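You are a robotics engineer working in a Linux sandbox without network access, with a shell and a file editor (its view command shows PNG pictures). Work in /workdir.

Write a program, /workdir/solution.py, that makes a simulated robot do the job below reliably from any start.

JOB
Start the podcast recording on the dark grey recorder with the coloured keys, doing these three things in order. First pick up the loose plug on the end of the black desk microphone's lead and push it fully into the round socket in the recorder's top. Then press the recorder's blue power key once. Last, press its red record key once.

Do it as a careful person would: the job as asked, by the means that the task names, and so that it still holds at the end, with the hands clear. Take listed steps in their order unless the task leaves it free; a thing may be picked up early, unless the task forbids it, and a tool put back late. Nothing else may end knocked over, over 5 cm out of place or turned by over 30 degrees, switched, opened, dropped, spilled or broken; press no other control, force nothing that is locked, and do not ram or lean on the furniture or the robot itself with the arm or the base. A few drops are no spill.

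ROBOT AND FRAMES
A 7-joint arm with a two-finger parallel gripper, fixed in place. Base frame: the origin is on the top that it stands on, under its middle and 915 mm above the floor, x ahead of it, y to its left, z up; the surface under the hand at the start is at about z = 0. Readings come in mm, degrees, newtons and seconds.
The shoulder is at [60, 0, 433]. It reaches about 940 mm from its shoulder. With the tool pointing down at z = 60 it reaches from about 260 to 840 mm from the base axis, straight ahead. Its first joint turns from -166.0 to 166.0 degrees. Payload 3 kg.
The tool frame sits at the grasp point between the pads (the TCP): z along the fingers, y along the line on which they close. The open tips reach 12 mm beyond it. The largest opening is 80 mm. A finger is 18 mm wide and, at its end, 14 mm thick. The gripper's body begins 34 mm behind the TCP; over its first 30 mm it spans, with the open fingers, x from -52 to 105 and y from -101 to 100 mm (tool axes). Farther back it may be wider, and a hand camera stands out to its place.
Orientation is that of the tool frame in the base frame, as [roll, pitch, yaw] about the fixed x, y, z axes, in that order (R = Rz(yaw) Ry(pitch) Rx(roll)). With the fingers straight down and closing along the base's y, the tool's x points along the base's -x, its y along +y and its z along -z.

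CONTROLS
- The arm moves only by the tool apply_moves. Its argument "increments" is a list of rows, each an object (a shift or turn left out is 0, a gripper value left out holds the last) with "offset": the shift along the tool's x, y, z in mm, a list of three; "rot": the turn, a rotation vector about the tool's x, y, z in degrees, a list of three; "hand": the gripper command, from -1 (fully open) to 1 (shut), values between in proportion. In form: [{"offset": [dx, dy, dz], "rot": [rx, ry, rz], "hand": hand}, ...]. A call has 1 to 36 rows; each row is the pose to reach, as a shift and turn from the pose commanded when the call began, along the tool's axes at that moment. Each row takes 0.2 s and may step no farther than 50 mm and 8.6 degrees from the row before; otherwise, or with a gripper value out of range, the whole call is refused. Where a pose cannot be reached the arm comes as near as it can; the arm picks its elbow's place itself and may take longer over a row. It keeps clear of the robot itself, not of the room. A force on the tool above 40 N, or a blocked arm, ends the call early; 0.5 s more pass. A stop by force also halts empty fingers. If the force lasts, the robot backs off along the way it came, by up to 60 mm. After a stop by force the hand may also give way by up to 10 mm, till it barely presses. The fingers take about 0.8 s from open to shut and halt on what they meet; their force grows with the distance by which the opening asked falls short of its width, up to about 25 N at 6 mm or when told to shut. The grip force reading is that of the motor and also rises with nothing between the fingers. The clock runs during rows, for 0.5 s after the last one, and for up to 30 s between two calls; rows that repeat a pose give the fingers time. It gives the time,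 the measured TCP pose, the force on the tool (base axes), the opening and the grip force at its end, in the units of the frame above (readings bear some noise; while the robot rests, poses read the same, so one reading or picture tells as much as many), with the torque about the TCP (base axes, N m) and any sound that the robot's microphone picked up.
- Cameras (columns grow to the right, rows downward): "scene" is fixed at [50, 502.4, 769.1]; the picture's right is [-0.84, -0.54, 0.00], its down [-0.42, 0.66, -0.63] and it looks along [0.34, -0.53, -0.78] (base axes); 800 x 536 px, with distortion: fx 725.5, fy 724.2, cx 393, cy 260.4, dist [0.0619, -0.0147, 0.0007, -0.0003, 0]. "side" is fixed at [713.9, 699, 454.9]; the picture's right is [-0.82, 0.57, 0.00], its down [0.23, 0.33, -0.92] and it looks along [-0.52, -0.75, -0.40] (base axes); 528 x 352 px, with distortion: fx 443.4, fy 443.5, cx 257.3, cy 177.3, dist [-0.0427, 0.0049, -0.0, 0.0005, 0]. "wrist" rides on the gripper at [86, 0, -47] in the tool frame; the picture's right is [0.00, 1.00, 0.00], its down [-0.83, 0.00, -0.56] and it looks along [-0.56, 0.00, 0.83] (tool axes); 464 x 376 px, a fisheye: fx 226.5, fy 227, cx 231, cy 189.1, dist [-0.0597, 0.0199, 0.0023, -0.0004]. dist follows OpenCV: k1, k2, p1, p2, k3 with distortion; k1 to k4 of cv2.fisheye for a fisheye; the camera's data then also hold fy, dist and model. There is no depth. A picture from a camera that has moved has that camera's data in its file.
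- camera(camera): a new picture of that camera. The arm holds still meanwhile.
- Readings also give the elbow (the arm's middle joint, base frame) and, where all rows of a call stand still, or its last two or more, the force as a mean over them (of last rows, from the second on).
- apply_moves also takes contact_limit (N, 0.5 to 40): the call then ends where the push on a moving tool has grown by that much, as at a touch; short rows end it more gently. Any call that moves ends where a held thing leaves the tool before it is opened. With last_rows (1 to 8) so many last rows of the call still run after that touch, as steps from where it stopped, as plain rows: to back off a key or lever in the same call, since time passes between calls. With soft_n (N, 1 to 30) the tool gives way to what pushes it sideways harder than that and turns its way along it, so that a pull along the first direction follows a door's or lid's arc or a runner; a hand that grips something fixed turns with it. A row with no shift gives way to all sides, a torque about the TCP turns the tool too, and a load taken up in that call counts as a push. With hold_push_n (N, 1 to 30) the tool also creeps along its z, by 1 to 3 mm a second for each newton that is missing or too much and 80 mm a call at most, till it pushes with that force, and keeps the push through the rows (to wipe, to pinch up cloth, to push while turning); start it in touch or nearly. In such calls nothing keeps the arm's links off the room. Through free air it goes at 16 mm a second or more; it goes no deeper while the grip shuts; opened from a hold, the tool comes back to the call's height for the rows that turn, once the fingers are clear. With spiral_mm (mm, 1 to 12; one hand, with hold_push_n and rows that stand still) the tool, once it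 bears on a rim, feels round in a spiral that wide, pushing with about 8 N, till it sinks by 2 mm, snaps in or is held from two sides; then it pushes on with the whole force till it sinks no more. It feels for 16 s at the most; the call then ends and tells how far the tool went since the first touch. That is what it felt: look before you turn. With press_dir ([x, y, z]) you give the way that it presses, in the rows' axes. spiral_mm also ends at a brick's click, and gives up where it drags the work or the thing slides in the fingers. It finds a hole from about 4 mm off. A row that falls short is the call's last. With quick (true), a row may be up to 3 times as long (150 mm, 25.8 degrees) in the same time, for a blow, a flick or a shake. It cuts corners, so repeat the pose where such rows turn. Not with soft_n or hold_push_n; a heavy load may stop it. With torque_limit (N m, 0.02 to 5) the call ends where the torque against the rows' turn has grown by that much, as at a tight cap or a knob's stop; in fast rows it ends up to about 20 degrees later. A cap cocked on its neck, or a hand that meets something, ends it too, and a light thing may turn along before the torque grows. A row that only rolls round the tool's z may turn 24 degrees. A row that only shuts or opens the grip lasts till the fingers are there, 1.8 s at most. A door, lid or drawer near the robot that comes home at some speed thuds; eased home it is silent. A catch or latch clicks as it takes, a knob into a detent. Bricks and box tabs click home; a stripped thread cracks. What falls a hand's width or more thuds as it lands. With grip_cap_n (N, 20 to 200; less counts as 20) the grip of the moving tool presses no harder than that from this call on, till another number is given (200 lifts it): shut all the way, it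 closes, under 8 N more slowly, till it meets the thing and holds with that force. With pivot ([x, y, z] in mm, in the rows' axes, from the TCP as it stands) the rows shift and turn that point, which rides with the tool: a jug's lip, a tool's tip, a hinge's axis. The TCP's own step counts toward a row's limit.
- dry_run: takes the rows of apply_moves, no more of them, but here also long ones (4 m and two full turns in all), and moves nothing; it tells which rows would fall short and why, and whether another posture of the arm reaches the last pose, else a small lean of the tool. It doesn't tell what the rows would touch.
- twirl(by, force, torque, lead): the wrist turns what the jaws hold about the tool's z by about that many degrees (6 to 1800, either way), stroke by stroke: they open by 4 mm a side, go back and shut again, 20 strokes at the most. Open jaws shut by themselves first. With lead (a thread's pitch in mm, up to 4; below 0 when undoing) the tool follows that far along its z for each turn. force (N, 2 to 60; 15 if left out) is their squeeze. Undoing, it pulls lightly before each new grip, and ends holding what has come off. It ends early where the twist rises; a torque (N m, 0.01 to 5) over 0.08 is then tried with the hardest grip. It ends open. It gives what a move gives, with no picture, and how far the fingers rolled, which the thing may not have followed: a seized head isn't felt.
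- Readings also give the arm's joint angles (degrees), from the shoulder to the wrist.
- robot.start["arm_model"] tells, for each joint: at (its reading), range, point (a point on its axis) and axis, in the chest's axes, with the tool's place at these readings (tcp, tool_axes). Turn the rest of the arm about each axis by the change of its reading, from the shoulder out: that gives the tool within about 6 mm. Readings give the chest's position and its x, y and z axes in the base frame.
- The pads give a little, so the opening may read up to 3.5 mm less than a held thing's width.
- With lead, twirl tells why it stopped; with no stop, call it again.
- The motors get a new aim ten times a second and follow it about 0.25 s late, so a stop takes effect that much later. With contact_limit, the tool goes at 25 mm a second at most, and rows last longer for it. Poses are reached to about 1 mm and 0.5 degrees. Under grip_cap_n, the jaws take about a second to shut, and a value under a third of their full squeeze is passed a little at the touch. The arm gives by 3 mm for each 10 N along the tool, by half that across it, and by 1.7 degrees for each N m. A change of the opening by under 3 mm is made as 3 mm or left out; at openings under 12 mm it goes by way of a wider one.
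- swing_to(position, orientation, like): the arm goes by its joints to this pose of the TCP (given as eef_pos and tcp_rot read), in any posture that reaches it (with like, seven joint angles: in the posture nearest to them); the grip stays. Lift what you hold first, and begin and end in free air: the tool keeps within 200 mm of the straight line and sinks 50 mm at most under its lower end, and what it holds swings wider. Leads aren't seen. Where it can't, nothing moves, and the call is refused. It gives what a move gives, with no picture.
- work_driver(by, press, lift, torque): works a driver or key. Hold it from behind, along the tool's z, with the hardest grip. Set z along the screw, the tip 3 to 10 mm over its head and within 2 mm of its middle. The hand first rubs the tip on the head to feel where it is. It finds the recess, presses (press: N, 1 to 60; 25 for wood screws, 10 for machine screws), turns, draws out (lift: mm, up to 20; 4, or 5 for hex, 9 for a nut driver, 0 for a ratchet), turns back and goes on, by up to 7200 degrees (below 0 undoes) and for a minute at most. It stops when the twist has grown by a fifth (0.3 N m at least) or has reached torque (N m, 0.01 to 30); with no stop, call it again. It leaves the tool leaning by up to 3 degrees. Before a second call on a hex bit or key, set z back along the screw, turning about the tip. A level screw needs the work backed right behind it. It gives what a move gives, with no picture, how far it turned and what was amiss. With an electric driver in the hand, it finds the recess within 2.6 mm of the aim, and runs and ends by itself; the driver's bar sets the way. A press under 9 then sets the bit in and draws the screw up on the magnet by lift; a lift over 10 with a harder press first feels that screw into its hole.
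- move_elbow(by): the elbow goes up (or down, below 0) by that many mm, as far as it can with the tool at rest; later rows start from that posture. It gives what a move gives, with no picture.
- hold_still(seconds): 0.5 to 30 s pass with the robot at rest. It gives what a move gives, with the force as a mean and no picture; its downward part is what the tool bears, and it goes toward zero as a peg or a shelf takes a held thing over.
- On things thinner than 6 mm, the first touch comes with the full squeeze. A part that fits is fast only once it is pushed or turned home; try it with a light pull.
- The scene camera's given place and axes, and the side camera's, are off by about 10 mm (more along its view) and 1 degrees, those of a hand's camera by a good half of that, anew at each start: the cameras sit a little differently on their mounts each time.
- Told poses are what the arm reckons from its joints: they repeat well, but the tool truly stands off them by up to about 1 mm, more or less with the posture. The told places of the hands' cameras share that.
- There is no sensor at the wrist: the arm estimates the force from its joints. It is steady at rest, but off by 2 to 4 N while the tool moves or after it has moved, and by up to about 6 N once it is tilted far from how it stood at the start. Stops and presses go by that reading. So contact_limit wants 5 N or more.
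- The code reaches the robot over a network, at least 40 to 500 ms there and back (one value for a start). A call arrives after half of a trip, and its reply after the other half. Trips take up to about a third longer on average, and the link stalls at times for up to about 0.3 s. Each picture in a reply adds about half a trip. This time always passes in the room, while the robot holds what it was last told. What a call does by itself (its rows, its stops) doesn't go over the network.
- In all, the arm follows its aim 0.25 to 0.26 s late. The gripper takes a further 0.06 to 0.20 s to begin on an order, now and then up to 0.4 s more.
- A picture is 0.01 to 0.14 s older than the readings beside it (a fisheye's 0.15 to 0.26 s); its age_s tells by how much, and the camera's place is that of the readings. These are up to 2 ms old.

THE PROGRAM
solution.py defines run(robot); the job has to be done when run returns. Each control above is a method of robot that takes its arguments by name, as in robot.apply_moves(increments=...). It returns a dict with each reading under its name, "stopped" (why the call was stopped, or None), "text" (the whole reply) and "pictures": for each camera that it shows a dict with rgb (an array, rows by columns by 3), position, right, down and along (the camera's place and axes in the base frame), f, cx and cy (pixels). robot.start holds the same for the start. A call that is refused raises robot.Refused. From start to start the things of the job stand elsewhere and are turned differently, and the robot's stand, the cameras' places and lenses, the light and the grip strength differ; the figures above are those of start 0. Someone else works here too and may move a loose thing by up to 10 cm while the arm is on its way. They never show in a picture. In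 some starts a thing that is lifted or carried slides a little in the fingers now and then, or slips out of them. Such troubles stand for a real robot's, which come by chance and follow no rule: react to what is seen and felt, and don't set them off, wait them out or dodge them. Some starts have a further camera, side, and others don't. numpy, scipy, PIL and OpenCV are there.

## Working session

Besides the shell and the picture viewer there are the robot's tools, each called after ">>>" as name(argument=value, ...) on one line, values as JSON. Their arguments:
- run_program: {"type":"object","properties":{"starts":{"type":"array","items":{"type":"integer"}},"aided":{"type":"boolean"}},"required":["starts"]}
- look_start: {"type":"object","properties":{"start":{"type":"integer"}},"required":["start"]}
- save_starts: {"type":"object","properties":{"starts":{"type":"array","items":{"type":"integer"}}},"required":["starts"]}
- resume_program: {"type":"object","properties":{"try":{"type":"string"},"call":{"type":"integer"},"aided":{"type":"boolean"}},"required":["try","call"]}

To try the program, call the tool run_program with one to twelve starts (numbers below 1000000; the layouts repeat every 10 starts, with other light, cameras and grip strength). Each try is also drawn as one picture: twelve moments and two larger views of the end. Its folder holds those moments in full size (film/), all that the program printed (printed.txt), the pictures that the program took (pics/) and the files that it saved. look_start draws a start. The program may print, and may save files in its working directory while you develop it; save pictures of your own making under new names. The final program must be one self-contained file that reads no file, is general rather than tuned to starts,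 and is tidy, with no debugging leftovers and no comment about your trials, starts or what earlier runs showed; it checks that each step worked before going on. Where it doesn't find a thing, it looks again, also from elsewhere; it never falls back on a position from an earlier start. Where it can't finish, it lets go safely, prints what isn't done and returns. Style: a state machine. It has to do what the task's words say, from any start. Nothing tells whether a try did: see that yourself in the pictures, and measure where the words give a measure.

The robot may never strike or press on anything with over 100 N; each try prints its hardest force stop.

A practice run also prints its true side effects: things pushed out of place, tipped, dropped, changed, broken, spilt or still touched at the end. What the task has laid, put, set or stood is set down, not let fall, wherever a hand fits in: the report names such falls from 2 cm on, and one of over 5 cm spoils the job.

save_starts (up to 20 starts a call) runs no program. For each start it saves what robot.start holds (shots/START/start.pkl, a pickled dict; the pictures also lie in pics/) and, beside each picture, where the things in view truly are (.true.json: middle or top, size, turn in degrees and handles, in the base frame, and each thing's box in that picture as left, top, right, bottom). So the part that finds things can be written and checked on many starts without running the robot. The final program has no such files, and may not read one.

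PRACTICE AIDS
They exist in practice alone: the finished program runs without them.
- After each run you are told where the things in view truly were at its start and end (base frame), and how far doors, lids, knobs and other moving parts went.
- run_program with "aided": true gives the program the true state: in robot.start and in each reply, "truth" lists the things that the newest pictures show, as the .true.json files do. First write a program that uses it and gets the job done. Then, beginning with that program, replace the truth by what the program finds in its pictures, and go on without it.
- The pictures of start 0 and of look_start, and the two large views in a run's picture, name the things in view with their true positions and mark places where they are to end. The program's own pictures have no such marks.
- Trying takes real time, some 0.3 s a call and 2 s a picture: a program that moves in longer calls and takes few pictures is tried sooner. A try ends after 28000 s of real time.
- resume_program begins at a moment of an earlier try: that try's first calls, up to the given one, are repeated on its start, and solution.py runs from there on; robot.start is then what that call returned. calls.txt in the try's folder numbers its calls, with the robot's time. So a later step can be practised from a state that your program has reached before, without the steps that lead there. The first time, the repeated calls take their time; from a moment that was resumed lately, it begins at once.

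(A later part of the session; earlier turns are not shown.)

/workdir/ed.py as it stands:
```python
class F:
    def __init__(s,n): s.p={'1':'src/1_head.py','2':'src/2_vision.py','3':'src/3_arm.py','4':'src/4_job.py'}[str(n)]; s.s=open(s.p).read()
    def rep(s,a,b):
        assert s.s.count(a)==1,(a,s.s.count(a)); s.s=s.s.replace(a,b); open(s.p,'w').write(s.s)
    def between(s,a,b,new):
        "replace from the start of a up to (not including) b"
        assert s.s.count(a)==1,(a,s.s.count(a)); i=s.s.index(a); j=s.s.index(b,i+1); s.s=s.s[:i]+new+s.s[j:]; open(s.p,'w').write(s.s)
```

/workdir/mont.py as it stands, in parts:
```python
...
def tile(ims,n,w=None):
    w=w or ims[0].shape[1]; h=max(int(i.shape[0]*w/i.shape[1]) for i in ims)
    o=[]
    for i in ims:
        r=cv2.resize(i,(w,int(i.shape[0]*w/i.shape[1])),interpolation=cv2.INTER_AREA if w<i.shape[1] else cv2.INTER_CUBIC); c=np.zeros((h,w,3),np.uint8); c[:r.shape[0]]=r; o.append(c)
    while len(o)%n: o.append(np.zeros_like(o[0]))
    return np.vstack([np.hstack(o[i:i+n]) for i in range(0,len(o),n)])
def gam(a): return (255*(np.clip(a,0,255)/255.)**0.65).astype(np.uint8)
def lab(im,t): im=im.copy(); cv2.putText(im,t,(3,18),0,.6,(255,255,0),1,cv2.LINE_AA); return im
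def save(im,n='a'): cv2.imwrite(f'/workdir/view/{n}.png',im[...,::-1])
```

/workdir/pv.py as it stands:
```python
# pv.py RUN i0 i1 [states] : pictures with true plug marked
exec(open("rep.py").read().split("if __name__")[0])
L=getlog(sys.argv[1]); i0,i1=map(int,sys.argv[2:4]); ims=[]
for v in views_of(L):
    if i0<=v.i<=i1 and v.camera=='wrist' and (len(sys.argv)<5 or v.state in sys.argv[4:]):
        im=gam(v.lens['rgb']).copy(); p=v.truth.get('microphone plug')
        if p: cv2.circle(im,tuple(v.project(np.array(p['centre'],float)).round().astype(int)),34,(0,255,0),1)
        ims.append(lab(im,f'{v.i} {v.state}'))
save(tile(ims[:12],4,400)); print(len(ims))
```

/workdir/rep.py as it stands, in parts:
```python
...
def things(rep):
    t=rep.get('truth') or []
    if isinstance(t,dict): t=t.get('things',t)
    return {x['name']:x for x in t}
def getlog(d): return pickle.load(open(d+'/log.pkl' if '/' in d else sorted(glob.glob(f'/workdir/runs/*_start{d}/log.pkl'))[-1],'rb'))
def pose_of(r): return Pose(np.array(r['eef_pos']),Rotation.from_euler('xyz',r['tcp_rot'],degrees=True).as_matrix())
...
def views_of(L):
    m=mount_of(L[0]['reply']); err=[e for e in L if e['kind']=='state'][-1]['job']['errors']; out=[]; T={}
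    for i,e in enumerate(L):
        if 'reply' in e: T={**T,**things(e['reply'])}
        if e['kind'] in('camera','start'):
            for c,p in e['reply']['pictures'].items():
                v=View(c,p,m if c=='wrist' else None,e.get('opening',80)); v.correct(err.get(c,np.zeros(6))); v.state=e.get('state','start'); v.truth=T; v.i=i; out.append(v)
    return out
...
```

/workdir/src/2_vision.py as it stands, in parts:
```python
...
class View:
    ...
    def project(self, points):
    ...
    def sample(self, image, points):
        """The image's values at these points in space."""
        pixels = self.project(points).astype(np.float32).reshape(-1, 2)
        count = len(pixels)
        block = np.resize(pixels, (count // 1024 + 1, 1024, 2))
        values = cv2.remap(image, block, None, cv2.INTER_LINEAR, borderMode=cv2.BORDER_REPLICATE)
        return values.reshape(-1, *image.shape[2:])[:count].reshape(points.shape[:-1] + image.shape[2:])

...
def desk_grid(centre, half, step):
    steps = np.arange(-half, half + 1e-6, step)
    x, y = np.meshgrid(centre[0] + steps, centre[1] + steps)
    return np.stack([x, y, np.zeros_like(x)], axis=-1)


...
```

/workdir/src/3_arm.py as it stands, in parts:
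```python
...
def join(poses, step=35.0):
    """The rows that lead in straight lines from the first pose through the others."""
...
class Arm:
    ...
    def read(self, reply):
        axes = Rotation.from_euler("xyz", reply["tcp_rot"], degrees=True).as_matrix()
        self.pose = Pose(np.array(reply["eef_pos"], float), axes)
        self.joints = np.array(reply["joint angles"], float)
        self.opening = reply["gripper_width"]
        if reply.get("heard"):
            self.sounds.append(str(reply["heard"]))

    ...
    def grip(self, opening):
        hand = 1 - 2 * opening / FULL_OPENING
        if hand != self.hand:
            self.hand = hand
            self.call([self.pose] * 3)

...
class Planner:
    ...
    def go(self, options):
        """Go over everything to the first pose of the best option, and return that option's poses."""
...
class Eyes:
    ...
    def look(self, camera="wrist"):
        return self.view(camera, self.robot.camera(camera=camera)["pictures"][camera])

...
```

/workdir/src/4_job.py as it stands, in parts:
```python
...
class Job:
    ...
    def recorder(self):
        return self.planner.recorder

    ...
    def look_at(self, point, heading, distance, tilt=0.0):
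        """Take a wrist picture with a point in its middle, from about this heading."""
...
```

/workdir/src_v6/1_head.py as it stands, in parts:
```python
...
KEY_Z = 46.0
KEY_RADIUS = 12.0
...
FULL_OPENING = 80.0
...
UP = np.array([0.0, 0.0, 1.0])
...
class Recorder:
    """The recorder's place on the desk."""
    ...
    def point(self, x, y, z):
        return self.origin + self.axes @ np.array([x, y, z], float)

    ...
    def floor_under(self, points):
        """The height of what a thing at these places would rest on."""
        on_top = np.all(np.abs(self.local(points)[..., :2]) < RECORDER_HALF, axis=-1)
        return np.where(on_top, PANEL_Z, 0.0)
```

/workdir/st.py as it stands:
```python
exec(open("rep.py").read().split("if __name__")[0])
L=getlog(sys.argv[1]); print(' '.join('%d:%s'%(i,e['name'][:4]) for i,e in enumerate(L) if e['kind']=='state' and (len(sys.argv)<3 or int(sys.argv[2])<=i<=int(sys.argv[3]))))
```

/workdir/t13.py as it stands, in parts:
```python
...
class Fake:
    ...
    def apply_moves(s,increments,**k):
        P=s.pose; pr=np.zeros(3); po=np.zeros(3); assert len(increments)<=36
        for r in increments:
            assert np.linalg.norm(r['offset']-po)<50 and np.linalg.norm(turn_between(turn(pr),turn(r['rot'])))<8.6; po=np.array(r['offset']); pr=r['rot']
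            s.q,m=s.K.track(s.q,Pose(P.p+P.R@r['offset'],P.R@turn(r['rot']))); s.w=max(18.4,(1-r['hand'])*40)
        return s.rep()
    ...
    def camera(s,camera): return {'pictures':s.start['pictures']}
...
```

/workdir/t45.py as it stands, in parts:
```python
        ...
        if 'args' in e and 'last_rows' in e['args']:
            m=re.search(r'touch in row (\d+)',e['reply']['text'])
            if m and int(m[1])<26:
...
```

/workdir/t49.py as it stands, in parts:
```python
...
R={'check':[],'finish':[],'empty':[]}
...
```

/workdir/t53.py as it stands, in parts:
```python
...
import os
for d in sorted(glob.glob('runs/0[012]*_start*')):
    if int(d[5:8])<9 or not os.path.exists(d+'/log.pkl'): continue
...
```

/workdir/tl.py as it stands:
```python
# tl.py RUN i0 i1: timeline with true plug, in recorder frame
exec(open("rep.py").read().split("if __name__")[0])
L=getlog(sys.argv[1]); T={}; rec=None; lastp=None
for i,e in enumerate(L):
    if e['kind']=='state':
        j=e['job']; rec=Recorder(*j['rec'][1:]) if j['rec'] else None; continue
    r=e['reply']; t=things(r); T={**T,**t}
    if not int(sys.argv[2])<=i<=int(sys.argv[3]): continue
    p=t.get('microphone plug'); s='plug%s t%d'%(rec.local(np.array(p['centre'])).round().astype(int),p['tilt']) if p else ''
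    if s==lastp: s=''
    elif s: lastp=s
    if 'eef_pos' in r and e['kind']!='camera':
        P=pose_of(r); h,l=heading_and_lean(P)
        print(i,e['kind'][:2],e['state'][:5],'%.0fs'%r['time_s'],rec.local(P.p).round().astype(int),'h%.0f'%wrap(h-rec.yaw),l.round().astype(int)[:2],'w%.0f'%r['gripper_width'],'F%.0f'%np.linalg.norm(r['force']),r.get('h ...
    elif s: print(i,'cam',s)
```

View /workdir/view/a.png

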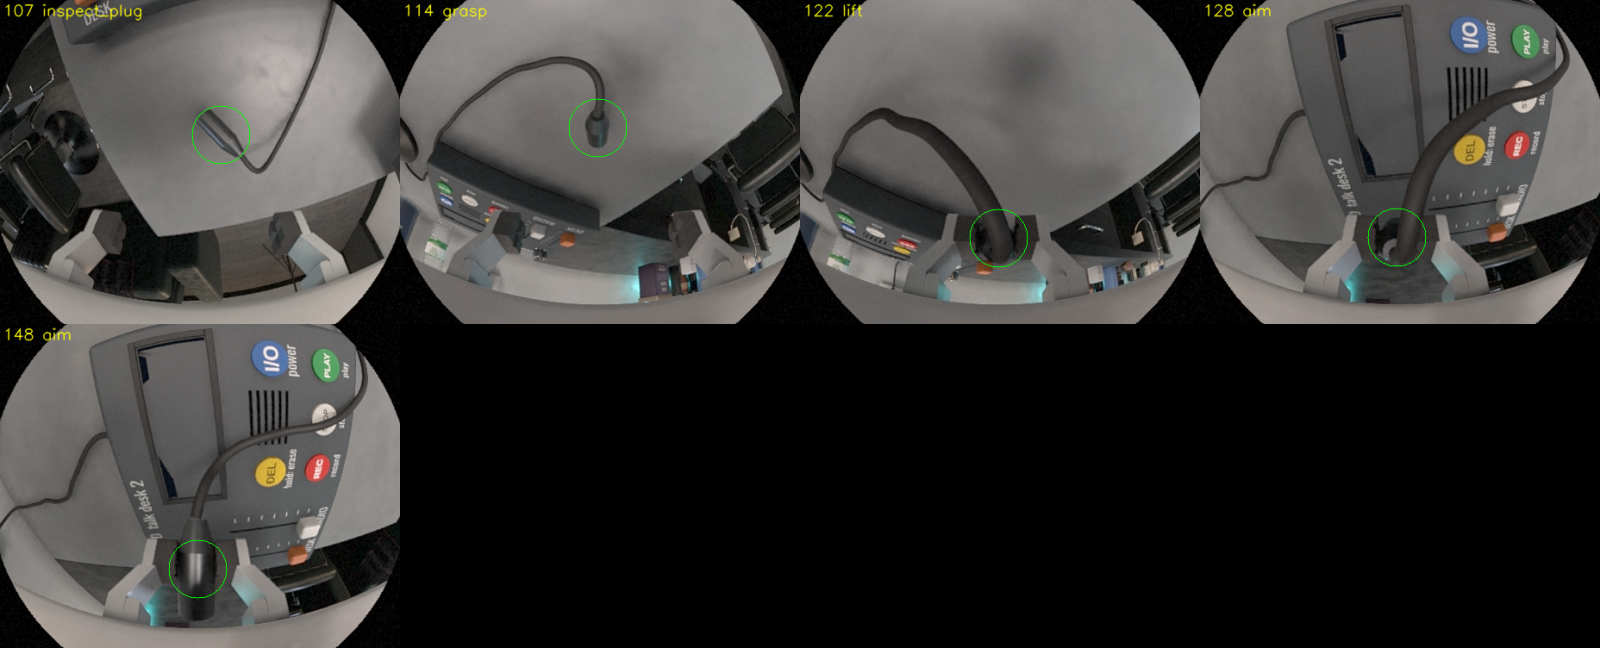

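```bash
cd /workdir && cat > t56.py <<'EOF'
exec(open("rep.py").read().split("if __name__")[0])
for s in sys.argv[1:]:
    L=getlog(s); last={}
    for i,e in enumerate(L):
        if 'reply' not in e: continue
        for n,t in things(e['reply']).items():
            if 'fader' in n:
                c=np.array(t['centre'])
                if n in last and np.linalg.norm(c-last[n][0])>1.5: print(s,n,last[n][1],i,e['state'],c-last[n][0])
                last[n]=(c,i)
        if 'limit at 40' in (e['reply'].get('stopped') or ''): print(s,i,e['state'],'40N')
EOF
python3 t56.py 146 143 140; python3 tl.py 140 286 312 | cut -c1-100; python3 pv.py 140 270 330
```

```text
146 radio fader 48 49 exp [ 7. -6.  0.]
143 47 exp 40N
140 desk fader 285 286 rock [-1.  2.  0.]
140 302 press_power 40N
140 radio fader 344 346 finish [-26.  23.   0.]
140 desk fader 344 346 finish [-34.  29.   0.]
286 ap rock 784s [-92  51  73] h10 [-1 79] w18 F10 snap  plug[-92  51  70] t1
288 ap relea 786s [-91  52  73] h10 [-1 79] w80 F4   plug[-91  52  70] t1
289 ap relea 791s [-131   44  173] h10 [ 0 20] w80 F3   
291 sw check 794s [-21  -5 188] h-70 [0 0] w80 F2   
296 ap press 797s [-21  -5 188] h-70 [0 0] w0 F2   
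297 ap press 798s [-21  -5 225] h-70 [0 0] w0 F2   
298 sw press 800s [ 98 -24 225] h-60 [ 0 12] w0 F2   
299 ap press 801s [ 99 -23 170] h-60 [ 0 12] w0 F2   
301 ap press 804s [ 98 -23  71] h-60 [ 0 12] w0 F2   
302 ap press 809s [ 98 -23  59] h-60 [ 0 12] w0 F3 click stopped in row 25: the force on the tool 
303 ap press 811s [ 99 -24  99] h-60 [ 0 12] w0 F2   
305 ap check 813s [ 99 -24  98] h-60 [ 0 12] w80 F2   
306 ap check 815s [ 99 -24 170] h-60 [ 0 12] w80 F5   
307 sw check 816s [-10   3 187] h-40 [0 0] w79 F5   plug[-92  53  70] t1
312 sw surve 819s [  51 -135  285] h-110 [ 0 20] w80 F1   plug[-92  51  70] t2
10
```

View /workdir/view/a.png

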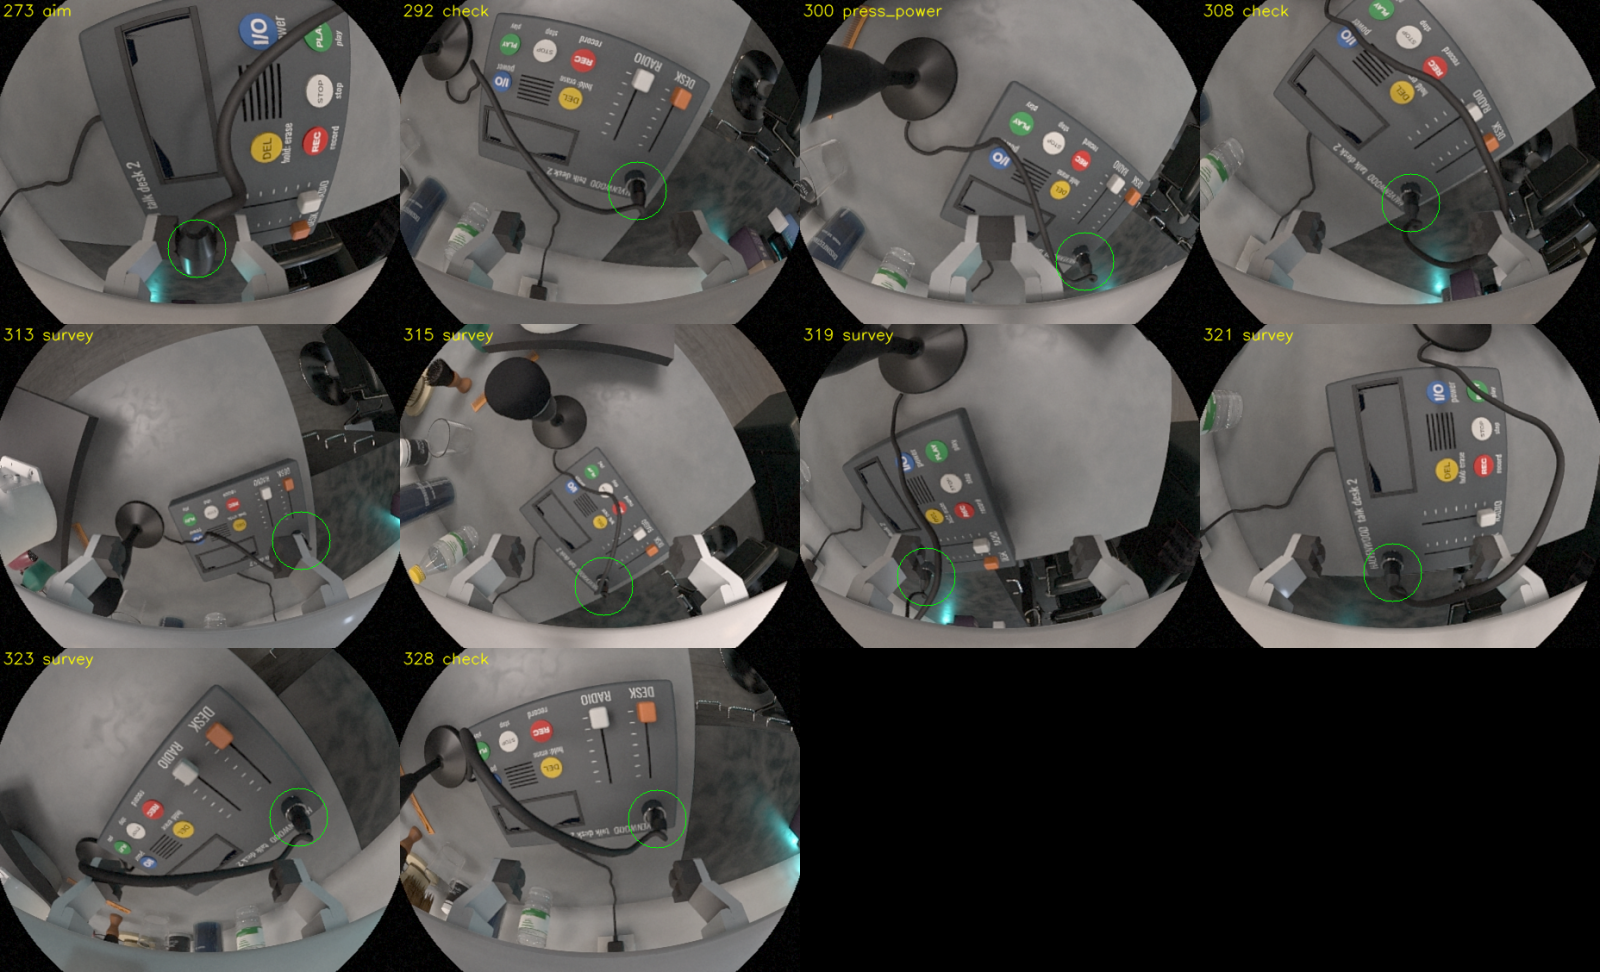

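```bash
cd /workdir && cat > e.py <<'EOF'
from ed import F
j=F(4)
j.rep('''        self.planner.go(options)
        return self.eyes.look()
''','''        self.planner.go(options)
        self.arm.grip(FULL_OPENING)
        return self.eyes.look()
''')
j.rep('''- 1) % 3]
        self.arm.grip(FULL_OPENING)
        for lookouts''','''- 1) % 3]
        for lookouts''')
j.rep('''        self.arm.grip(FULL_OPENING)
        try:
            views = [self.look_at''','''        try:
            views = [self.look_at''')
j.rep('''        self.arm.grip(FULL_OPENING)
        view = self.look_at(self.recorder.point(-30''','''        view = self.look_at(self.recorder.point(-30''')
j.rep('''self.recorder.floor_under(self.picked_at.p))
        options = []
''','''self.recorder.floor_under(self.picked_at.p))
        self.planner.leash -= 40
        options = []
''')
j.rep('product((-60, 0, 60), (-180, -230, -280)','product((-50, 10, 70), (-175, -220, -265)')
EOF
python3 e.py; timeout 550 python3 t51.py 0 150 | cut -c1-150 | tail -8; python3 - <<'EOF'
exec(open("rep.py").read().split("if __name__")[0])
L=getlog('140'); print(L[302]['reply']['stopped']); 
for s in (141,143,145,146,148,131,132,134,137):
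    L=getlog(str(s)); print(s,[((e['reply']['stopped'] or '')[8:60],e['reply'].get('heard')) for e in L if e['kind']=='apply_moves' and 'last_rows' in e['args']])
EOF
```

```text
48 (330, -230, 135) [[   6 -188] a74] grasp90 lay_out [[ -48 -175] a-88] grasp90 lay_out [[   9 -174] a-108] grasp90 lay_out [[ -49 -175] a-85] grasp9
60 (330, -230, 135) [[-120 -127] a110] grasp fetch EXC after lay_out NoWay('there is no free way') 1s
74 (330, -330, 135) [[  51 -193] a58] grasp90 lay_out [[ -49 -175] a-95] grasp90 lay_out [[  10 -220] a-95] grasp90 lay_out [[ -50 -175] a-93] grasp90
77 (280, -330, 135) [[ -68 -261] a-10] grasp90 lay_out [[ -50 -175] a-101] grasp90 lay_out [[  10 -175] a-136] grasp90 lay_out [[  10 -218] a177] gras
107 (280, -280, 180) [[   3 -179] a31] grasp100 lay_out [[ -51 -175] a-112] grasp90 lay_out [[ -49 -175] a-119] grasp90 lay_out [[ -52 -174] a-100] gr
117 (330, -330, 135) [[  31 -256] a51] grasp90 lay_out [[ -49 -175] a-105] grasp90 lay_out [[   9 -220] a-97] grasp90 lay_out [[ -51 -175] a-93] grasp
123 (280, -280, 135) [[ -74 -292] a-44] grasp100 lay_out [[ -51 -175] a-97] grasp90 lay_out [[ -49 -175] a-105] grasp90 lay_out [[ -51 -175] a-98] gra
Counter({'grasp68': 101, (True, 0): 94, (True, 1): 44, 'grasp80': 41, 'x': 7, (False, 3): 6, (True, 2): 3, (True, 3): 2, (False, 0): 1, 'grasp62': 1})
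stopped in row 25: the force on the tool passed its limit at 40 N (the readings are from after the stop); the commanded pose is now the measured one
141 [('', 'click'), ('', 'click')]
143 [('', 'click'), ('', 'click')]
145 [('', 'click'), ('', 'click')]
146 [('', 'click'), ('', 'click')]
148 [('', 'click'), ('', 'click')]
131 [('', 'click'), ('', 'click')]
132 [('', 'click'), ('', 'click')]
134 [('', 'click'), ('', 'click')]
137 [('', None), ('', 'click'), ('', 'click')]
```

```bash
cd /workdir && python3 - <<'EOF'
exec(open("rep.py").read().split("if __name__")[0])
for s in (137,141):
  L=getlog(str(s))
  for i,e in enumerate(L):
    if e['kind']=='apply_moves' and 'last_rows' in e['args']: print(s,i,e['reply']['time_s']-[x for x in L[:i] if 'reply' in x][-1]['reply']['time_s'],e['reply']['text'][:420].replace('\n',' | '))
EOF
python3 st.py 137; python3 pv.py 137 100 140
```

```text
137 112 6.0 time_s: 201.4 | eef_pos: [346.8, -18.2, 85.1] | tcp_rot: [-179.7, -21.7, 165.3] | force: [-3.1, -0.3, -1.0] | ft_torque: [0.02, -0.23, -0.13] | gripper_width: 0.0 | finger_force: 24.0 | joint angles: [-5.5, 22.5, 1.5, 157.2, 8.1, 22.0, 2.4] | elbow: [255.9, -16.8, 692.9] | joints allow a turn about the tool's z of: [160.0, -260.0] | a touch in row 22; it went on from row 35 | chest position: [-0.1, 0.1, 433.1] | chest axes: [[1.0, 0.0, 0.0]
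137 126 6.299999999999983 time_s: 222.6 | eef_pos: [345.5, -18.8, 84.8] | tcp_rot: [-179.9, -22.1, 165.4] | force: [-1.2, -1.6, -1.8] | ft_torque: [0.25, -0.11, -0.21] | gripper_width: 0.0 | finger_force: 21.7 | joint angles: [-5.7, 22.6, 1.5, 157.1, 8.5, 22.3, 1.9] | elbow: [256.9, -17.9, 692.9] | joints allow a turn about the tool's z of: [160.0, -260.0] | a touch in row 23; it went on from row 35 | chest position: [-0.1, 0.1, 433.1] | chest axes: [[1.0, 0.0, 0.0]
137 140 7.900000000000006 time_s: 246.8 | eef_pos: [371.3, 67.6, 80.7] | tcp_rot: [-180.0, -12.0, 165.4] | force: [0.1, 0.2, -1.9] | ft_torque: [-0.11, 0.0, -0.24] | gripper_width: 0.0 | finger_force: 23.0 | joint angles: [6.1, 24.3, 6.6, 157.7, 16.9, 9.2, 10.0] | elbow: [263.0, 31.0, 687.1] | joints allow a turn about the tool's z of: [140.0, -280.0] | a touch in row 31; it went on from row 35 | chest position: [-0.1, 0.1, 433.1] | chest axes: [[1.0, 0.0, 0.0], [0.
141 115 6.299999999999983 time_s: 196.7 | eef_pos: [418.3, 52.7, 85.4] | tcp_rot: [-179.9, -22.1, 165.3] | force: [0.3, 0.5, -0.8] | ft_torque: [-0.16, 0.3, -0.16] | gripper_width: 0.0 | finger_force: 29.2 | joint angles: [3.6, 26.9, 2.9, 144.6, 12.8, 29.8, 8.8] | elbow: [276.1, 17.9, 677.0] | joints allow a turn about the tool's z of: [140.0, -270.0] | a touch in row 24; it went on from row 35 | chest position: [-0.1, 0.0, 433.1] | chest axes: [[1.0, 0.0, 0.0], [0.
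141 129 7.699999999999989 time_s: 216.5 | eef_pos: [442.7, 140.6, 80.2] | tcp_rot: [180.0, -12.1, 164.9] | force: [0.8, -0.5, 0.7] | ft_torque: [0.05, 0.23, -0.18] | gripper_width: 0.0 | finger_force: 33.4 | joint angles: [14.3, 29.2, 5.0, 143.1, 13.9, 18.4, 20.5] | elbow: [276.9, 63.0, 669.2] | joints allow a turn about the tool's z of: [130.0, -280.0] | a touch in row 31; it went on from row 35 | chest position: [-0.1, 0.0, 433.1] | chest axes: [[1.0, 0.0, 0.0], [
2:find 17:surv 18:find 32:insp 42:gras 63:insp 76:insp 86:gras 89:lift 92:carr 95:aim 99:inse 102:rele 107:chec 114:pres 121:chec 128:pres 135:chec 142:pres 149:chec 152:fini
6
```

View /workdir/view/a.png

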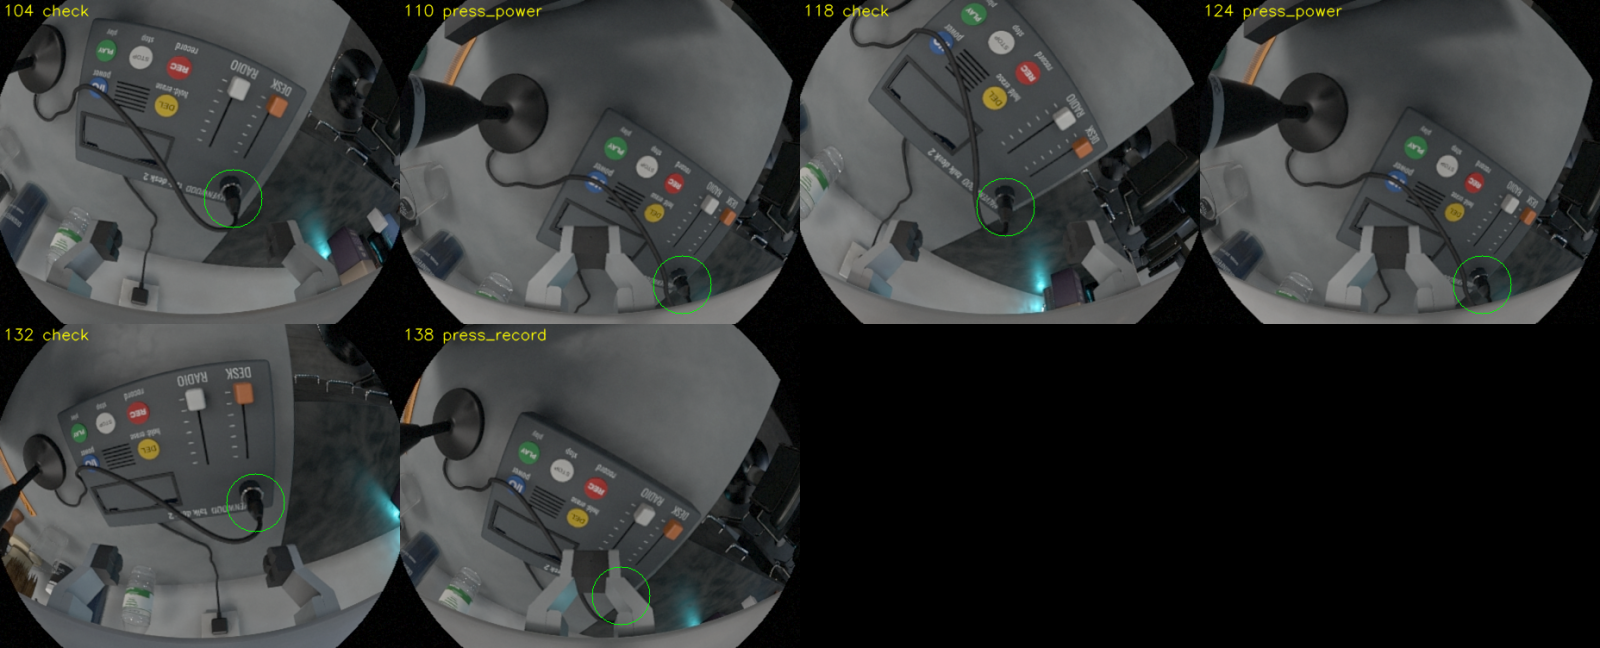

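```bash
cd /workdir && ls runs/023_start137; grep -n "contact_limit" runs/023_start137/calls.txt | cut -c1-200 | tail -5; python3 - <<'EOF'
exec(open("rep.py").read().split("if __name__")[0])
L=getlog('137'); n=0
for i,e in enumerate(L):
    if e['kind'] not in('state','start'):
        n+=1
        if 108<=i<=113: print(i,n,e['kind'],e['reply'].get('time_s'))
import json; rows=L[112]['args']['increments']
open('probe.py','w').write('''import numpy as np
ROWS=%s
def key(rep):
    t=rep.get("truth") or []
    if isinstance(t,dict): t=t.get("things",t)
    return [{k:v for k,v in x.items() if k not in("box","size","name")} for x in t if "power key" in x["name"]]
def run(robot):
    r=robot.apply_moves(increments=ROWS[:34],contact_limit=11)
    d=np.array(ROWS[1]["offset"])-ROWS[0]["offset"]
    for k in range(5):
        print(k,r["eef_pos"],r["force"],r.get("heard"),(r["stopped"] or "")[:30],[key(robot.camera(camera=c)) for c in ("wrist","scene")])
        r=robot.apply_moves(increments=[{"offset":list(d*s)} for s in (1,2,2,2)])
'''%json.dumps(rows))
EOF
head -3 runs/023_start137/calls.txt; cp probe.py solution.py
```

```text
calls.txt
film
film.png
log.pkl
pics
printed.txt
solution.py
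108 94 apply_moves 190.7
109 95 swing_to 192.5
110 96 camera None
111 97 apply_moves 195.4
112 98 apply_moves 201.4
113 99 apply_moves 202.8
1 2.8 s apply_moves
2 4.7 s swing_to
3 5.0 s camera
```

>>> resume_program(try="023_start137", call=97, aided=true)

```text
start 137: the program ran to its end; ended at 213 s after 16 calls; force stops 0; side effects: desk mic cord is still touched; picture: runs/025_start137/film.png
truly, at the start (base frame, mm): microphone plug middle [240.0, 165.0, 25.0], turned -167.0 degrees; podcast recorder middle [431.0, 35.0, 30.0], turned -135.0 degrees; recorder power key middle [351.0, -19.0, 44.0], slid to -0.0 (shut 0.0, open 2.0); record key middle [378.0, 67.0, 44.0], slid to -0.0 (shut 0.0, open 2.0); foam windscreen middle [244.0, -110.0, 212.0], turned -135.0 degrees; lid middle [530.0, -276.0, 210.0], turned -135.0 degrees; bench disinfectant jar lid middle [431.0, -361.0, 256.0], turned -135.0 degrees; desk microphone middle [244.0, -110.0, 108.0], turned -135.0 degrees; water bottle middle [530.0, -276.0, 107.0], turned -135.0 degrees; bench disinfectant jar middle [431.0, -361.0, 118.0], turned -135.0 degrees; play key middle [322.0, 11.0, 44.0], slid to -0.0 (shut 0.0, open 2.0); erase key middle [408.0, 37.0, 44.0], slid to -0.0 (shut 0.0, open 2.0); stop key middle [350.0, 39.0, 44.0], slid to -0.0 (shut 0.0, open 2.0); desk microphone cord middle [277.0, -6.0, 23.0]; podcast recorder plug middle [699.0, -204.0, 130.0], turned -135.0 degrees; glass middle [293.0, -308.0, 46.0], turned -135.0 degrees
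truly, at the end (base frame, mm): microphone plug middle [534.0, 60.0, 70.0], turned -140.0 degrees; podcast recorder middle [431.0, 35.0, 30.0], turned -135.0 degrees; recorder power key middle [351.0, -19.0, 44.0], slid to 0.1 (shut 0.0, open 2.0); record key middle [378.0, 67.0, 44.0], slid to -0.0 (shut 0.0, open 2.0); play key middle [322.0, 11.0, 44.0], slid to -0.0 (shut 0.0, open 2.0); desk microphone cord middle [390.0, -40.0, 53.0]; stop key middle [350.0, 39.0, 44.0], slid to -0.0 (shut 0.0, open 2.0); erase key middle [408.0, 37.0, 44.0], slid to -0.0 (shut 0.0, open 2.0); desk microphone middle [244.0, -110.0, 108.0], turned -135.0 degrees; radio fader middle [419.0, 111.0, 51.0], slid to 0.0 (shut 0.0, open 70.0); desk fader middle [451.0, 143.0, 51.0], slid to 0.0 (shut 0.0, open 70.0); foam windscreen middle [244.0, -110.0, 212.0], turned -135.0 degrees; cutting comb middle [152.0, -223.0, 2.0], turned -45.0 degrees; podcast recorder cord middle [608.0, -137.0, 20.0]; glass middle [293.0, -308.0, 46.0], turned -135.0 degrees; water bottle middle [530.0, -276.0, 107.0], turned -135.0 degrees
truly, parts that move: recorder power key slides from 0 (shut) to 2 (open) mm: -0 at the start, -0 to 0.3 on the way, 0.1 at the end; record key slides from 0 (shut) to 2 (open) mm: -0 at the start, -0 to -0 on the way, -0 at the end; play key slides from 0 (shut) to 2 (open) mm: -0 at the start, -0 to -0 on the way, -0 at the end; erase key slides from 0 (shut) to 2 (open) mm: -0 at the start, -0 to -0 on the way, -0 at the end; stop key slides from 0 (shut) to 2 (open) mm: -0 at the start, -0 to -0 on the way, -0 at the end; radio fader slides from 0 (shut) to 70 (open) mm: 0 at the start, 0 to 0 on the way, 0 at the end; desk fader slides from 0 (shut) to 70 (open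) mm: 0 at the start, 0 to 0 on the way, 0 at the end; mirror light switch turns from -8 (shut) to 8 (open) degrees: 8 at the start, 8 to 8 on the way, 8 at the end
0 [348.1, -19.1, 63.1] [-1.2, -0.1, 1.3] None stopped in row 22: the force o [[{'centre': [351.0, -19.0, 44.0], 'handles': [[351.0, -19.0, 45.0]], 'moves': 'slides', 'axis': [0.0, 0.0, -1.0], 'now': 0.2, 'shut_open': [0.0, 2.0]}], [{'centre': [351.0, -19.0, 44.0], 'handles': [[351.0, -19.0, 45.0]], 'moves': 'slides', 'axis': [0.0, 0.0, -1.0], 'now': 0.2, 'shut_open': [0.0, 2.0]}]]
1 [347.9, -19.0, 62.8] [-0.4, 0.5, 4.6] None  [[{'centre': [351.0, -19.0, 44.0], 'handles': [[351.0, -19.0, 45.0]], 'moves': 'slides', 'axis': [0.0, 0.0, -1.0], 'now': 0.2, 'shut_open': [0.0, 2.0]}], [{'centre': [351.0, -19.0, 44.0], 'handles': [[351.0, -19.0, 45.0]], 'moves': 'slides', 'axis': [0.0, 0.0, -1.0], 'now': 0.2, 'shut_open': [0.0, 2.0]}]]
2 [347.9, -19.0, 62.6] [-1.1, 0.8, 7.9] None  [[{'centre': [351.0, -19.0, 44.0], 'handles': [[351.0, -19.0, 46.0]], 'moves': 'slides', 'axis': [0.0, 0.0, -1.0], 'now': 0.0, 'shut_open': [0.0, 2.0]}], [{'centre': [351.0, -19.0, 44.0], 'handles': [[351.0, -19.0, 46.0]], 'moves': 'slides', 'axis': [0.0, 0.0, -1.0], 'now': 0.0, 'shut_open': [0.0, 2.0]}]]
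3 [347.9, -18.8, 62.4] [-1.6, -1.8, 10.0] None  [[{'centre': [351.0, -19.0, 44.0], 'handles': [[351.0, -19.0, 46.0]], 'moves': 'slides', 'axis': [0.0, 0.0, -1.0], 'now': 0.0, 'shut_open': [0.0, 2.0]}], [{'centre': [351.0, -19.0, 44.0], 'handles': [[351.0, -19.0, 46.0]], 'moves': 'slides', 'axis': [0.0, 0.0, -1.0], 'now': 0.0, 'shut_open': [0.0, 2.0]}]]
4 [347.9, -19.0, 62.1] [-2.7, 1.9, 14.6] None  [[{'centre': [351.0, -19.0, 44.0], 'handles': [[351.0, -19.0, 46.0]], 'moves': 'slides', 'axis': [0.0, 0.0, -1.0], 'now': 0.1, 'shut_open': [0.0, 2.0]}], [{'centre': [351.0, -19.0, 44.0], 'handles': [[351.0, -19.0, 46.0]], 'moves': 'slides', 'axis': [0.0, 0.0, -1.0], 'now': 0.0, 'shut_open': [0.0, 2.0]}]]
```

```bash
cd /workdir && cat > e.py <<'EOF'
from ed import F
v=F(2)
v.rep('''def ridge(view''','''def key_cover(view, recorder, name):
    """The share of a key's top, with a small margin inside its edge, that something dark hides."""
    points = desk_grid(recorder.key(name), KEY_RADIUS, 1) + KEY_Z * UP
    points = points[np.linalg.norm(points - recorder.key(name), axis=-1) < KEY_RADIUS - 2]
    light = view.sample(view.rgb.max(axis=2), points)
    return np.mean(light < 0.6 * np.percentile(light, 60))


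def ridge(view''')
EOF
python3 e.py; cat > t57.py <<'EOF'
exec(open("rep.py").read().split("if __name__")[0])
import os,re
rows=[]
for d in sorted(glob.glob('runs/0[012]*_start*')):
    if int(d[5:8])<9 or not os.path.exists(d+'/log.pkl'): continue
    L=getlog(d)
    for v in views_of(L):
        if v.state.startswith('press_'):
            n=next(i for i in range(v.i,len(L)) if L[i]['kind']=='state'); rec=Recorder(*L[n]['job']['rec'][1:]); name=v.state[6:]
            st=[e for e in L[v.i:n] if e['kind']=='apply_moves' and 'last_rows' in e['args']]
            if not st: continue
            m=re.search(r'touch in row (\d+)',st[0]['reply']['text']); R=st[0]['args']['increments']
            z=pose_of([e['reply'] for e in L[:L.index(st[0]) if False else v.i+2] if 'reply' in e and 'eef_pos' in e['reply']][-1])
            dep=np.linalg.norm(np.array(R[int(m.group(1))-1]['offset'])-R[-3]['offset']) if m else -1
            c=v.project(rec.key(name)).round().astype(int); im=gam(v.lens['rgb'])[c[1]-40:c[1]+40,c[0]-40:c[0]+40]
            rows.append((key_cover(v,rec,name),d[5:].replace('_start',':')+name[0],dep,cv2.resize(im,(160,160),interpolation=cv2.INTER_CUBIC)))
rows.sort(key=lambda r:-r[0]); print(len(rows)); print(' '.join('%s %.2f/%.1f'%(r[1],r[0],r[2]) for r in rows[:24])); print('early',[(r[1],round(r[2],1)) for r in rows[24:] if r[2]>2.5])
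save(tile([lab(r[3].copy(),'%s %.2f'%(r[1][1:],r[0])) for r in rows[:24]],8,160))
EOF
python3 t57.py
```

```text
141
024:140r 0.53/2.4 023:137p 0.34/6.6 023:137p 0.33/6.0 016:107p 0.32/3.5 009:34p 0.32/4.0 010:46p 0.30/2.5 024:141p 0.29/5.4 017:115p 0.01/-1.0 022:134p 0.01/3.0 024:140p 0.01/-1.0 009:31p 0.00/0.0 009:31r 0.00/0.0 009:32p 0.00/0.0 009:32r 0.00/-1.0 009:33p 0.00/0.0 009:33r 0.00/0.0 009:34r 0.00/0.0 009:35p 0.00/0.0 009:35r 0.00/-1.0 009:37p 0.00/0.0 009:37r 0.00/0.0 010:40p 0.00/0.5 010:40r 0.00/0.0 010:42p 0.00/0.0
early [('010:48r', np.float64(10.0)), ('011:53p', np.float64(10.0)), ('011:53r', np.float64(10.0)), ('012:52r', np.float64(10.0)), ('012:55p', np.float64(10.0)), ('014:78r', np.float64(10.0)), ('016:105r', np.float64(10.0)), ('017:118p', np.float64(10.0)), ('021:122r', np.float64(3.0)), ('021:125r', np.float64(3.0)), ('022:132p', np.float64(3.0)), ('022:132r', np.float64(3.6)), ('022:134r', np.float64(3.0)), ('023:132p', np.float64(3.0)), ('023:132r', np.float64(3.0))]
```

View /workdir/view/a.png

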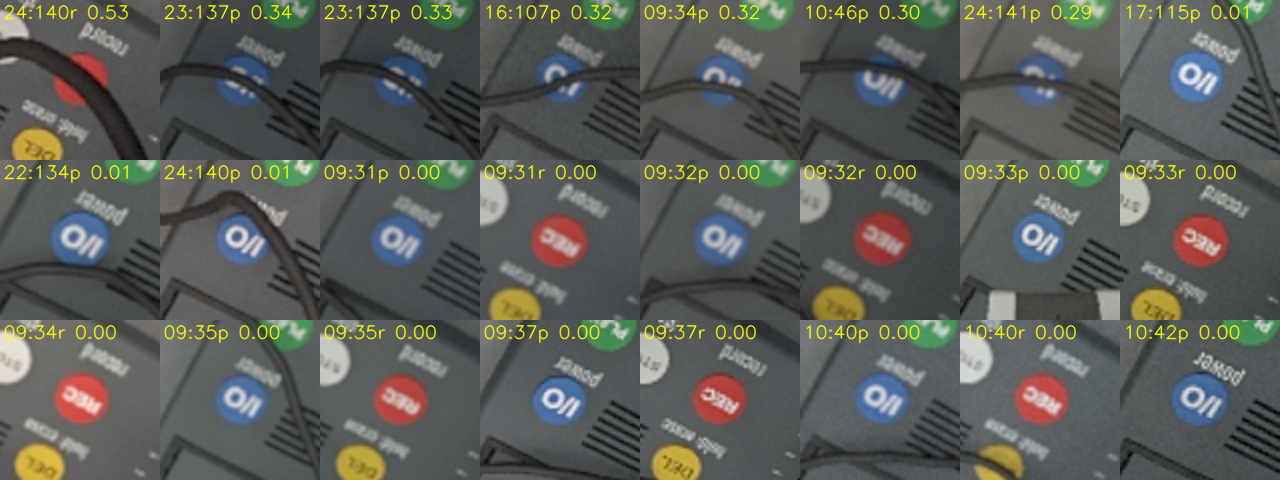

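```bash
cd /workdir; ls; cat build.sh; wc -l src/*; cat src/1_head.py
```

```text
build.sh
camlib.py
dev
e.py
ed.py
gd.py
held.pkl
ins.pkl
ins.py
lb.py
lib0.py
micm.py
mkheld.py
mkins.py
mkset.py
mont.py
o1.txt
o2.txt
pics
probe.py
pv.py
rep.py
runs
sets.pkl
shots
sm.py
sm2.py
solution.py
src
src_v1
src_v2
src_v3
src_v4
src_v5
src_v6
st.py
start0
t1.py
t10.py
t11.py
t12.py
t13.py
t14.py
t15.py
t16.py
t17.py
t18.py
t19.py
t2.py
t20.py
t21.py
t22.py
t23.py
t24.py
t25.py
t26.py
t27.py
t28.py
t29.py
t3.py
t30.py
t31.py
t32.py
t33.py
t34.py
t35.py
t36.py
t37.py
t38.py
t39.py
t4.py
t40.py
t41.py
t42.py
t43.py
t44.py
t45.py
t46.py
t47.py
t48.py
t49.py
t5.py
t50.py
t51.py
t52.py
t53.py
t54.py
t55.py
t56.py
t57.py
t6.py
t7.py
t8.py
t9.py
tl.py
view
#!/bin/bash
cd /workdir
cat src/1_head.py > solution.py; printf '\n\n' >> solution.py; cat src/2_vision.py src/3_arm.py src/4_job.py >> solution.py
if [ -n "$1" ]; then cat dev/helpers.py dev/harness.py >> solution.py; fi
if [ -n "$2" ]; then cat dev/$2.py >> solution.py; fi
python3 -c "import ast;ast.parse(open('solution.py').read())"
  149 src/1_head.py
  470 src/2_vision.py
  356 src/3_arm.py
  513 src/4_job.py
 1488 total
"""Plug the desk microphone into the podcast recorder, switch the recorder on and start recording.

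Lengths are in mm and angles in degrees. A "heading" is the direction, seen from above, of the tool's
x axis, which is the side of the hand that carries the camera.
"""
import contextlib
import itertools
import math
from collections import Counter, defaultdict, namedtuple

import cv2
import numpy as np
from scipy.ndimage import gaussian_filter1d
from scipy.optimize import least_squares
from scipy.spatial.transform import Rotation

# The recorder in its own frame: x to the operator's right, y towards its back, z up from the desk.
RECORDER_HALF = np.array([125.0, 95.0])
PANEL_Z = 43.0
KEY_Z = 46.0
KEY_RADIUS = 12.0
KEYS = {"power": (95, -18), "record": (15, -60), "play": (95, -60), "erase": (15, -18), "stop": (55, -60)}
KEYS_MIDDLE = (55, -39, KEY_Z)
SOCKET = (-90, 55)
RIM_Z = 61.0
# The height of the plug's foot when it is pushed home, and when it only rests in the socket.
SEAT_Z = 45.0
LOOSE_Z = 54.0
FADERS = ((-90, -62), (-45, -62))
# Behind the recorder there is a row of bottles, and a shelf above them.
BACK_ROW = 215.0
SHELF = ((-1000, 185, 440), (1000, 400, 700))

# Round bodies: places along their sides, as (height, radius, change of radius with height), and the
# height of a shoulder above which they look lighter.
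Shape = namedtuple("Shape", "foot_radius stations shoulder", defaults=[None])
PLUG_RADIUS = 9.5
PLUG_LENGTH = 50.0
PLUG_SHOULDER = 35.0
PLUG = Shape(PLUG_RADIUS, [(h, PLUG_RADIUS, 0) for h in (3, 7, 11, 15, 20, 25, 30)]
             + [(h, PLUG_RADIUS - 0.3 * (h - PLUG_SHOULDER), -0.3) for h in (38, 42, 46)])
HELD_PLUG = Shape(9.3, [(h, 9.3, 0) for h in (2, 4, 6, 8, 10, 12, 14, 16)], PLUG_SHOULDER)
MICROPHONE = Shape(55, [(5, 55, 0), (45, 7.5, 0), (62, 7.5, 0), (100, 16, 0.2), (128, 21, 0.12),
                        (152, 24, 0.1), (195, 29, 0), (212, 29, 0)])
MICROPHONE_TOP = 237.0
LEAD_RADIUS = 3.0
LEAD_LENGTH = 500.0
# The lead leaves the microphone at its back. It pulls once the plug's top is LEASH away from LEAD_ROOT, which is
# given from the microphone's middle in the recorder's axes.
LEAD_ROOT = (-35, 80, 10)
LEASH = 400.0

# The robot. The wrist can't turn through the heading that is WRIST_GAP left of straight out from the shoulder.
SHOULDER = np.array([60.0, 0.0, 433.0])
STAND = ((-220, -132, 0), (145, 215, 100))
WRIST_GAP = 45.0
WRIST_BEHIND, WRIST_ASIDE = 207.0, 88.0
WRIST_REACH = (235.0, 690.0)
FULL_OPENING = 80.0
GRIP_HEIGHT = 33.0
HANG = 65.0
TRAVEL_HEIGHTS = (170, 225, 285)
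MOST_RISK = 30.0

UP = np.array([0.0, 0.0, 1.0])

Pose = namedtuple("Pose", "p R")
Plug = namedtuple("Plug", "foot axis quality")


# ---------------------------------------------------------------------------------------- geometry

def unit(v):
    return v / np.maximum(np.linalg.norm(v, axis=-1, keepdims=True), 1e-9)


def dot(a, b):
    return np.sum(a * b, axis=-1)


def turn(rotation_vector):
    return Rotation.from_rotvec(rotation_vector, degrees=True).as_matrix()


def turn_between(start, end):
    """The rotation vector, in the axes of start, that leads to end."""
    return Rotation.from_matrix(start.T @ end).as_rotvec(degrees=True)


def level(bearing):
    """The level unit vector with this bearing."""
    a = np.radians(bearing)
    return np.stack([np.cos(a), np.sin(a), np.zeros_like(a)], axis=-1)


def bearing_of(v):
    return math.degrees(math.atan2(v[1], v[0]))


def wrap(angle):
    return (angle + 180) % 360 - 180


def angle_between(a, b):
    return math.degrees(math.acos(np.clip(unit(a) @ unit(b), -1, 1)))


def at_height(p, z):
    return np.array([p[0], p[1], z], float)


def hand_axes(heading, tilt=0.0):
    """Fingers down; a positive tilt raises the camera's side, so that the wrist leans away from it."""
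    return turn([0, 0, heading]) @ np.diag([1.0, -1.0, -1.0]) @ turn([0, tilt, 0])


def box_distance(points, low, high):
    beyond = np.maximum(np.asarray(low) - points, points - np.asarray(high))
    return np.linalg.norm(np.maximum(beyond, 0), axis=-1) + np.minimum(beyond.max(axis=-1), 0)


def post_distance(points, place, low, high):
    nearest = np.c_[np.tile(place[:2], (len(points), 1)), np.clip(points[:, 2], low, high)]
    return np.linalg.norm(points - nearest, axis=-1)


class Recorder:
    """The recorder's place on the desk."""

    def __init__(self, x, y, yaw):
        self.origin = np.array([x, y, 0.0])
        self.yaw = yaw
        self.axes = turn([0, 0, yaw])

    def point(self, x, y, z):
        return self.origin + self.axes @ np.array([x, y, z], float)

    def local(self, points):
        return (points - self.origin) @ self.axes

    def key(self, name):
        return self.point(*KEYS[name], KEY_Z)

    def floor_under(self, points):
        """The height of what a thing at these places would rest on."""
        on_top = np.all(np.abs(self.local(points)[..., :2]) < RECORDER_HALF, axis=-1)
        return np.where(on_top, PANEL_Z, 0.0)
```

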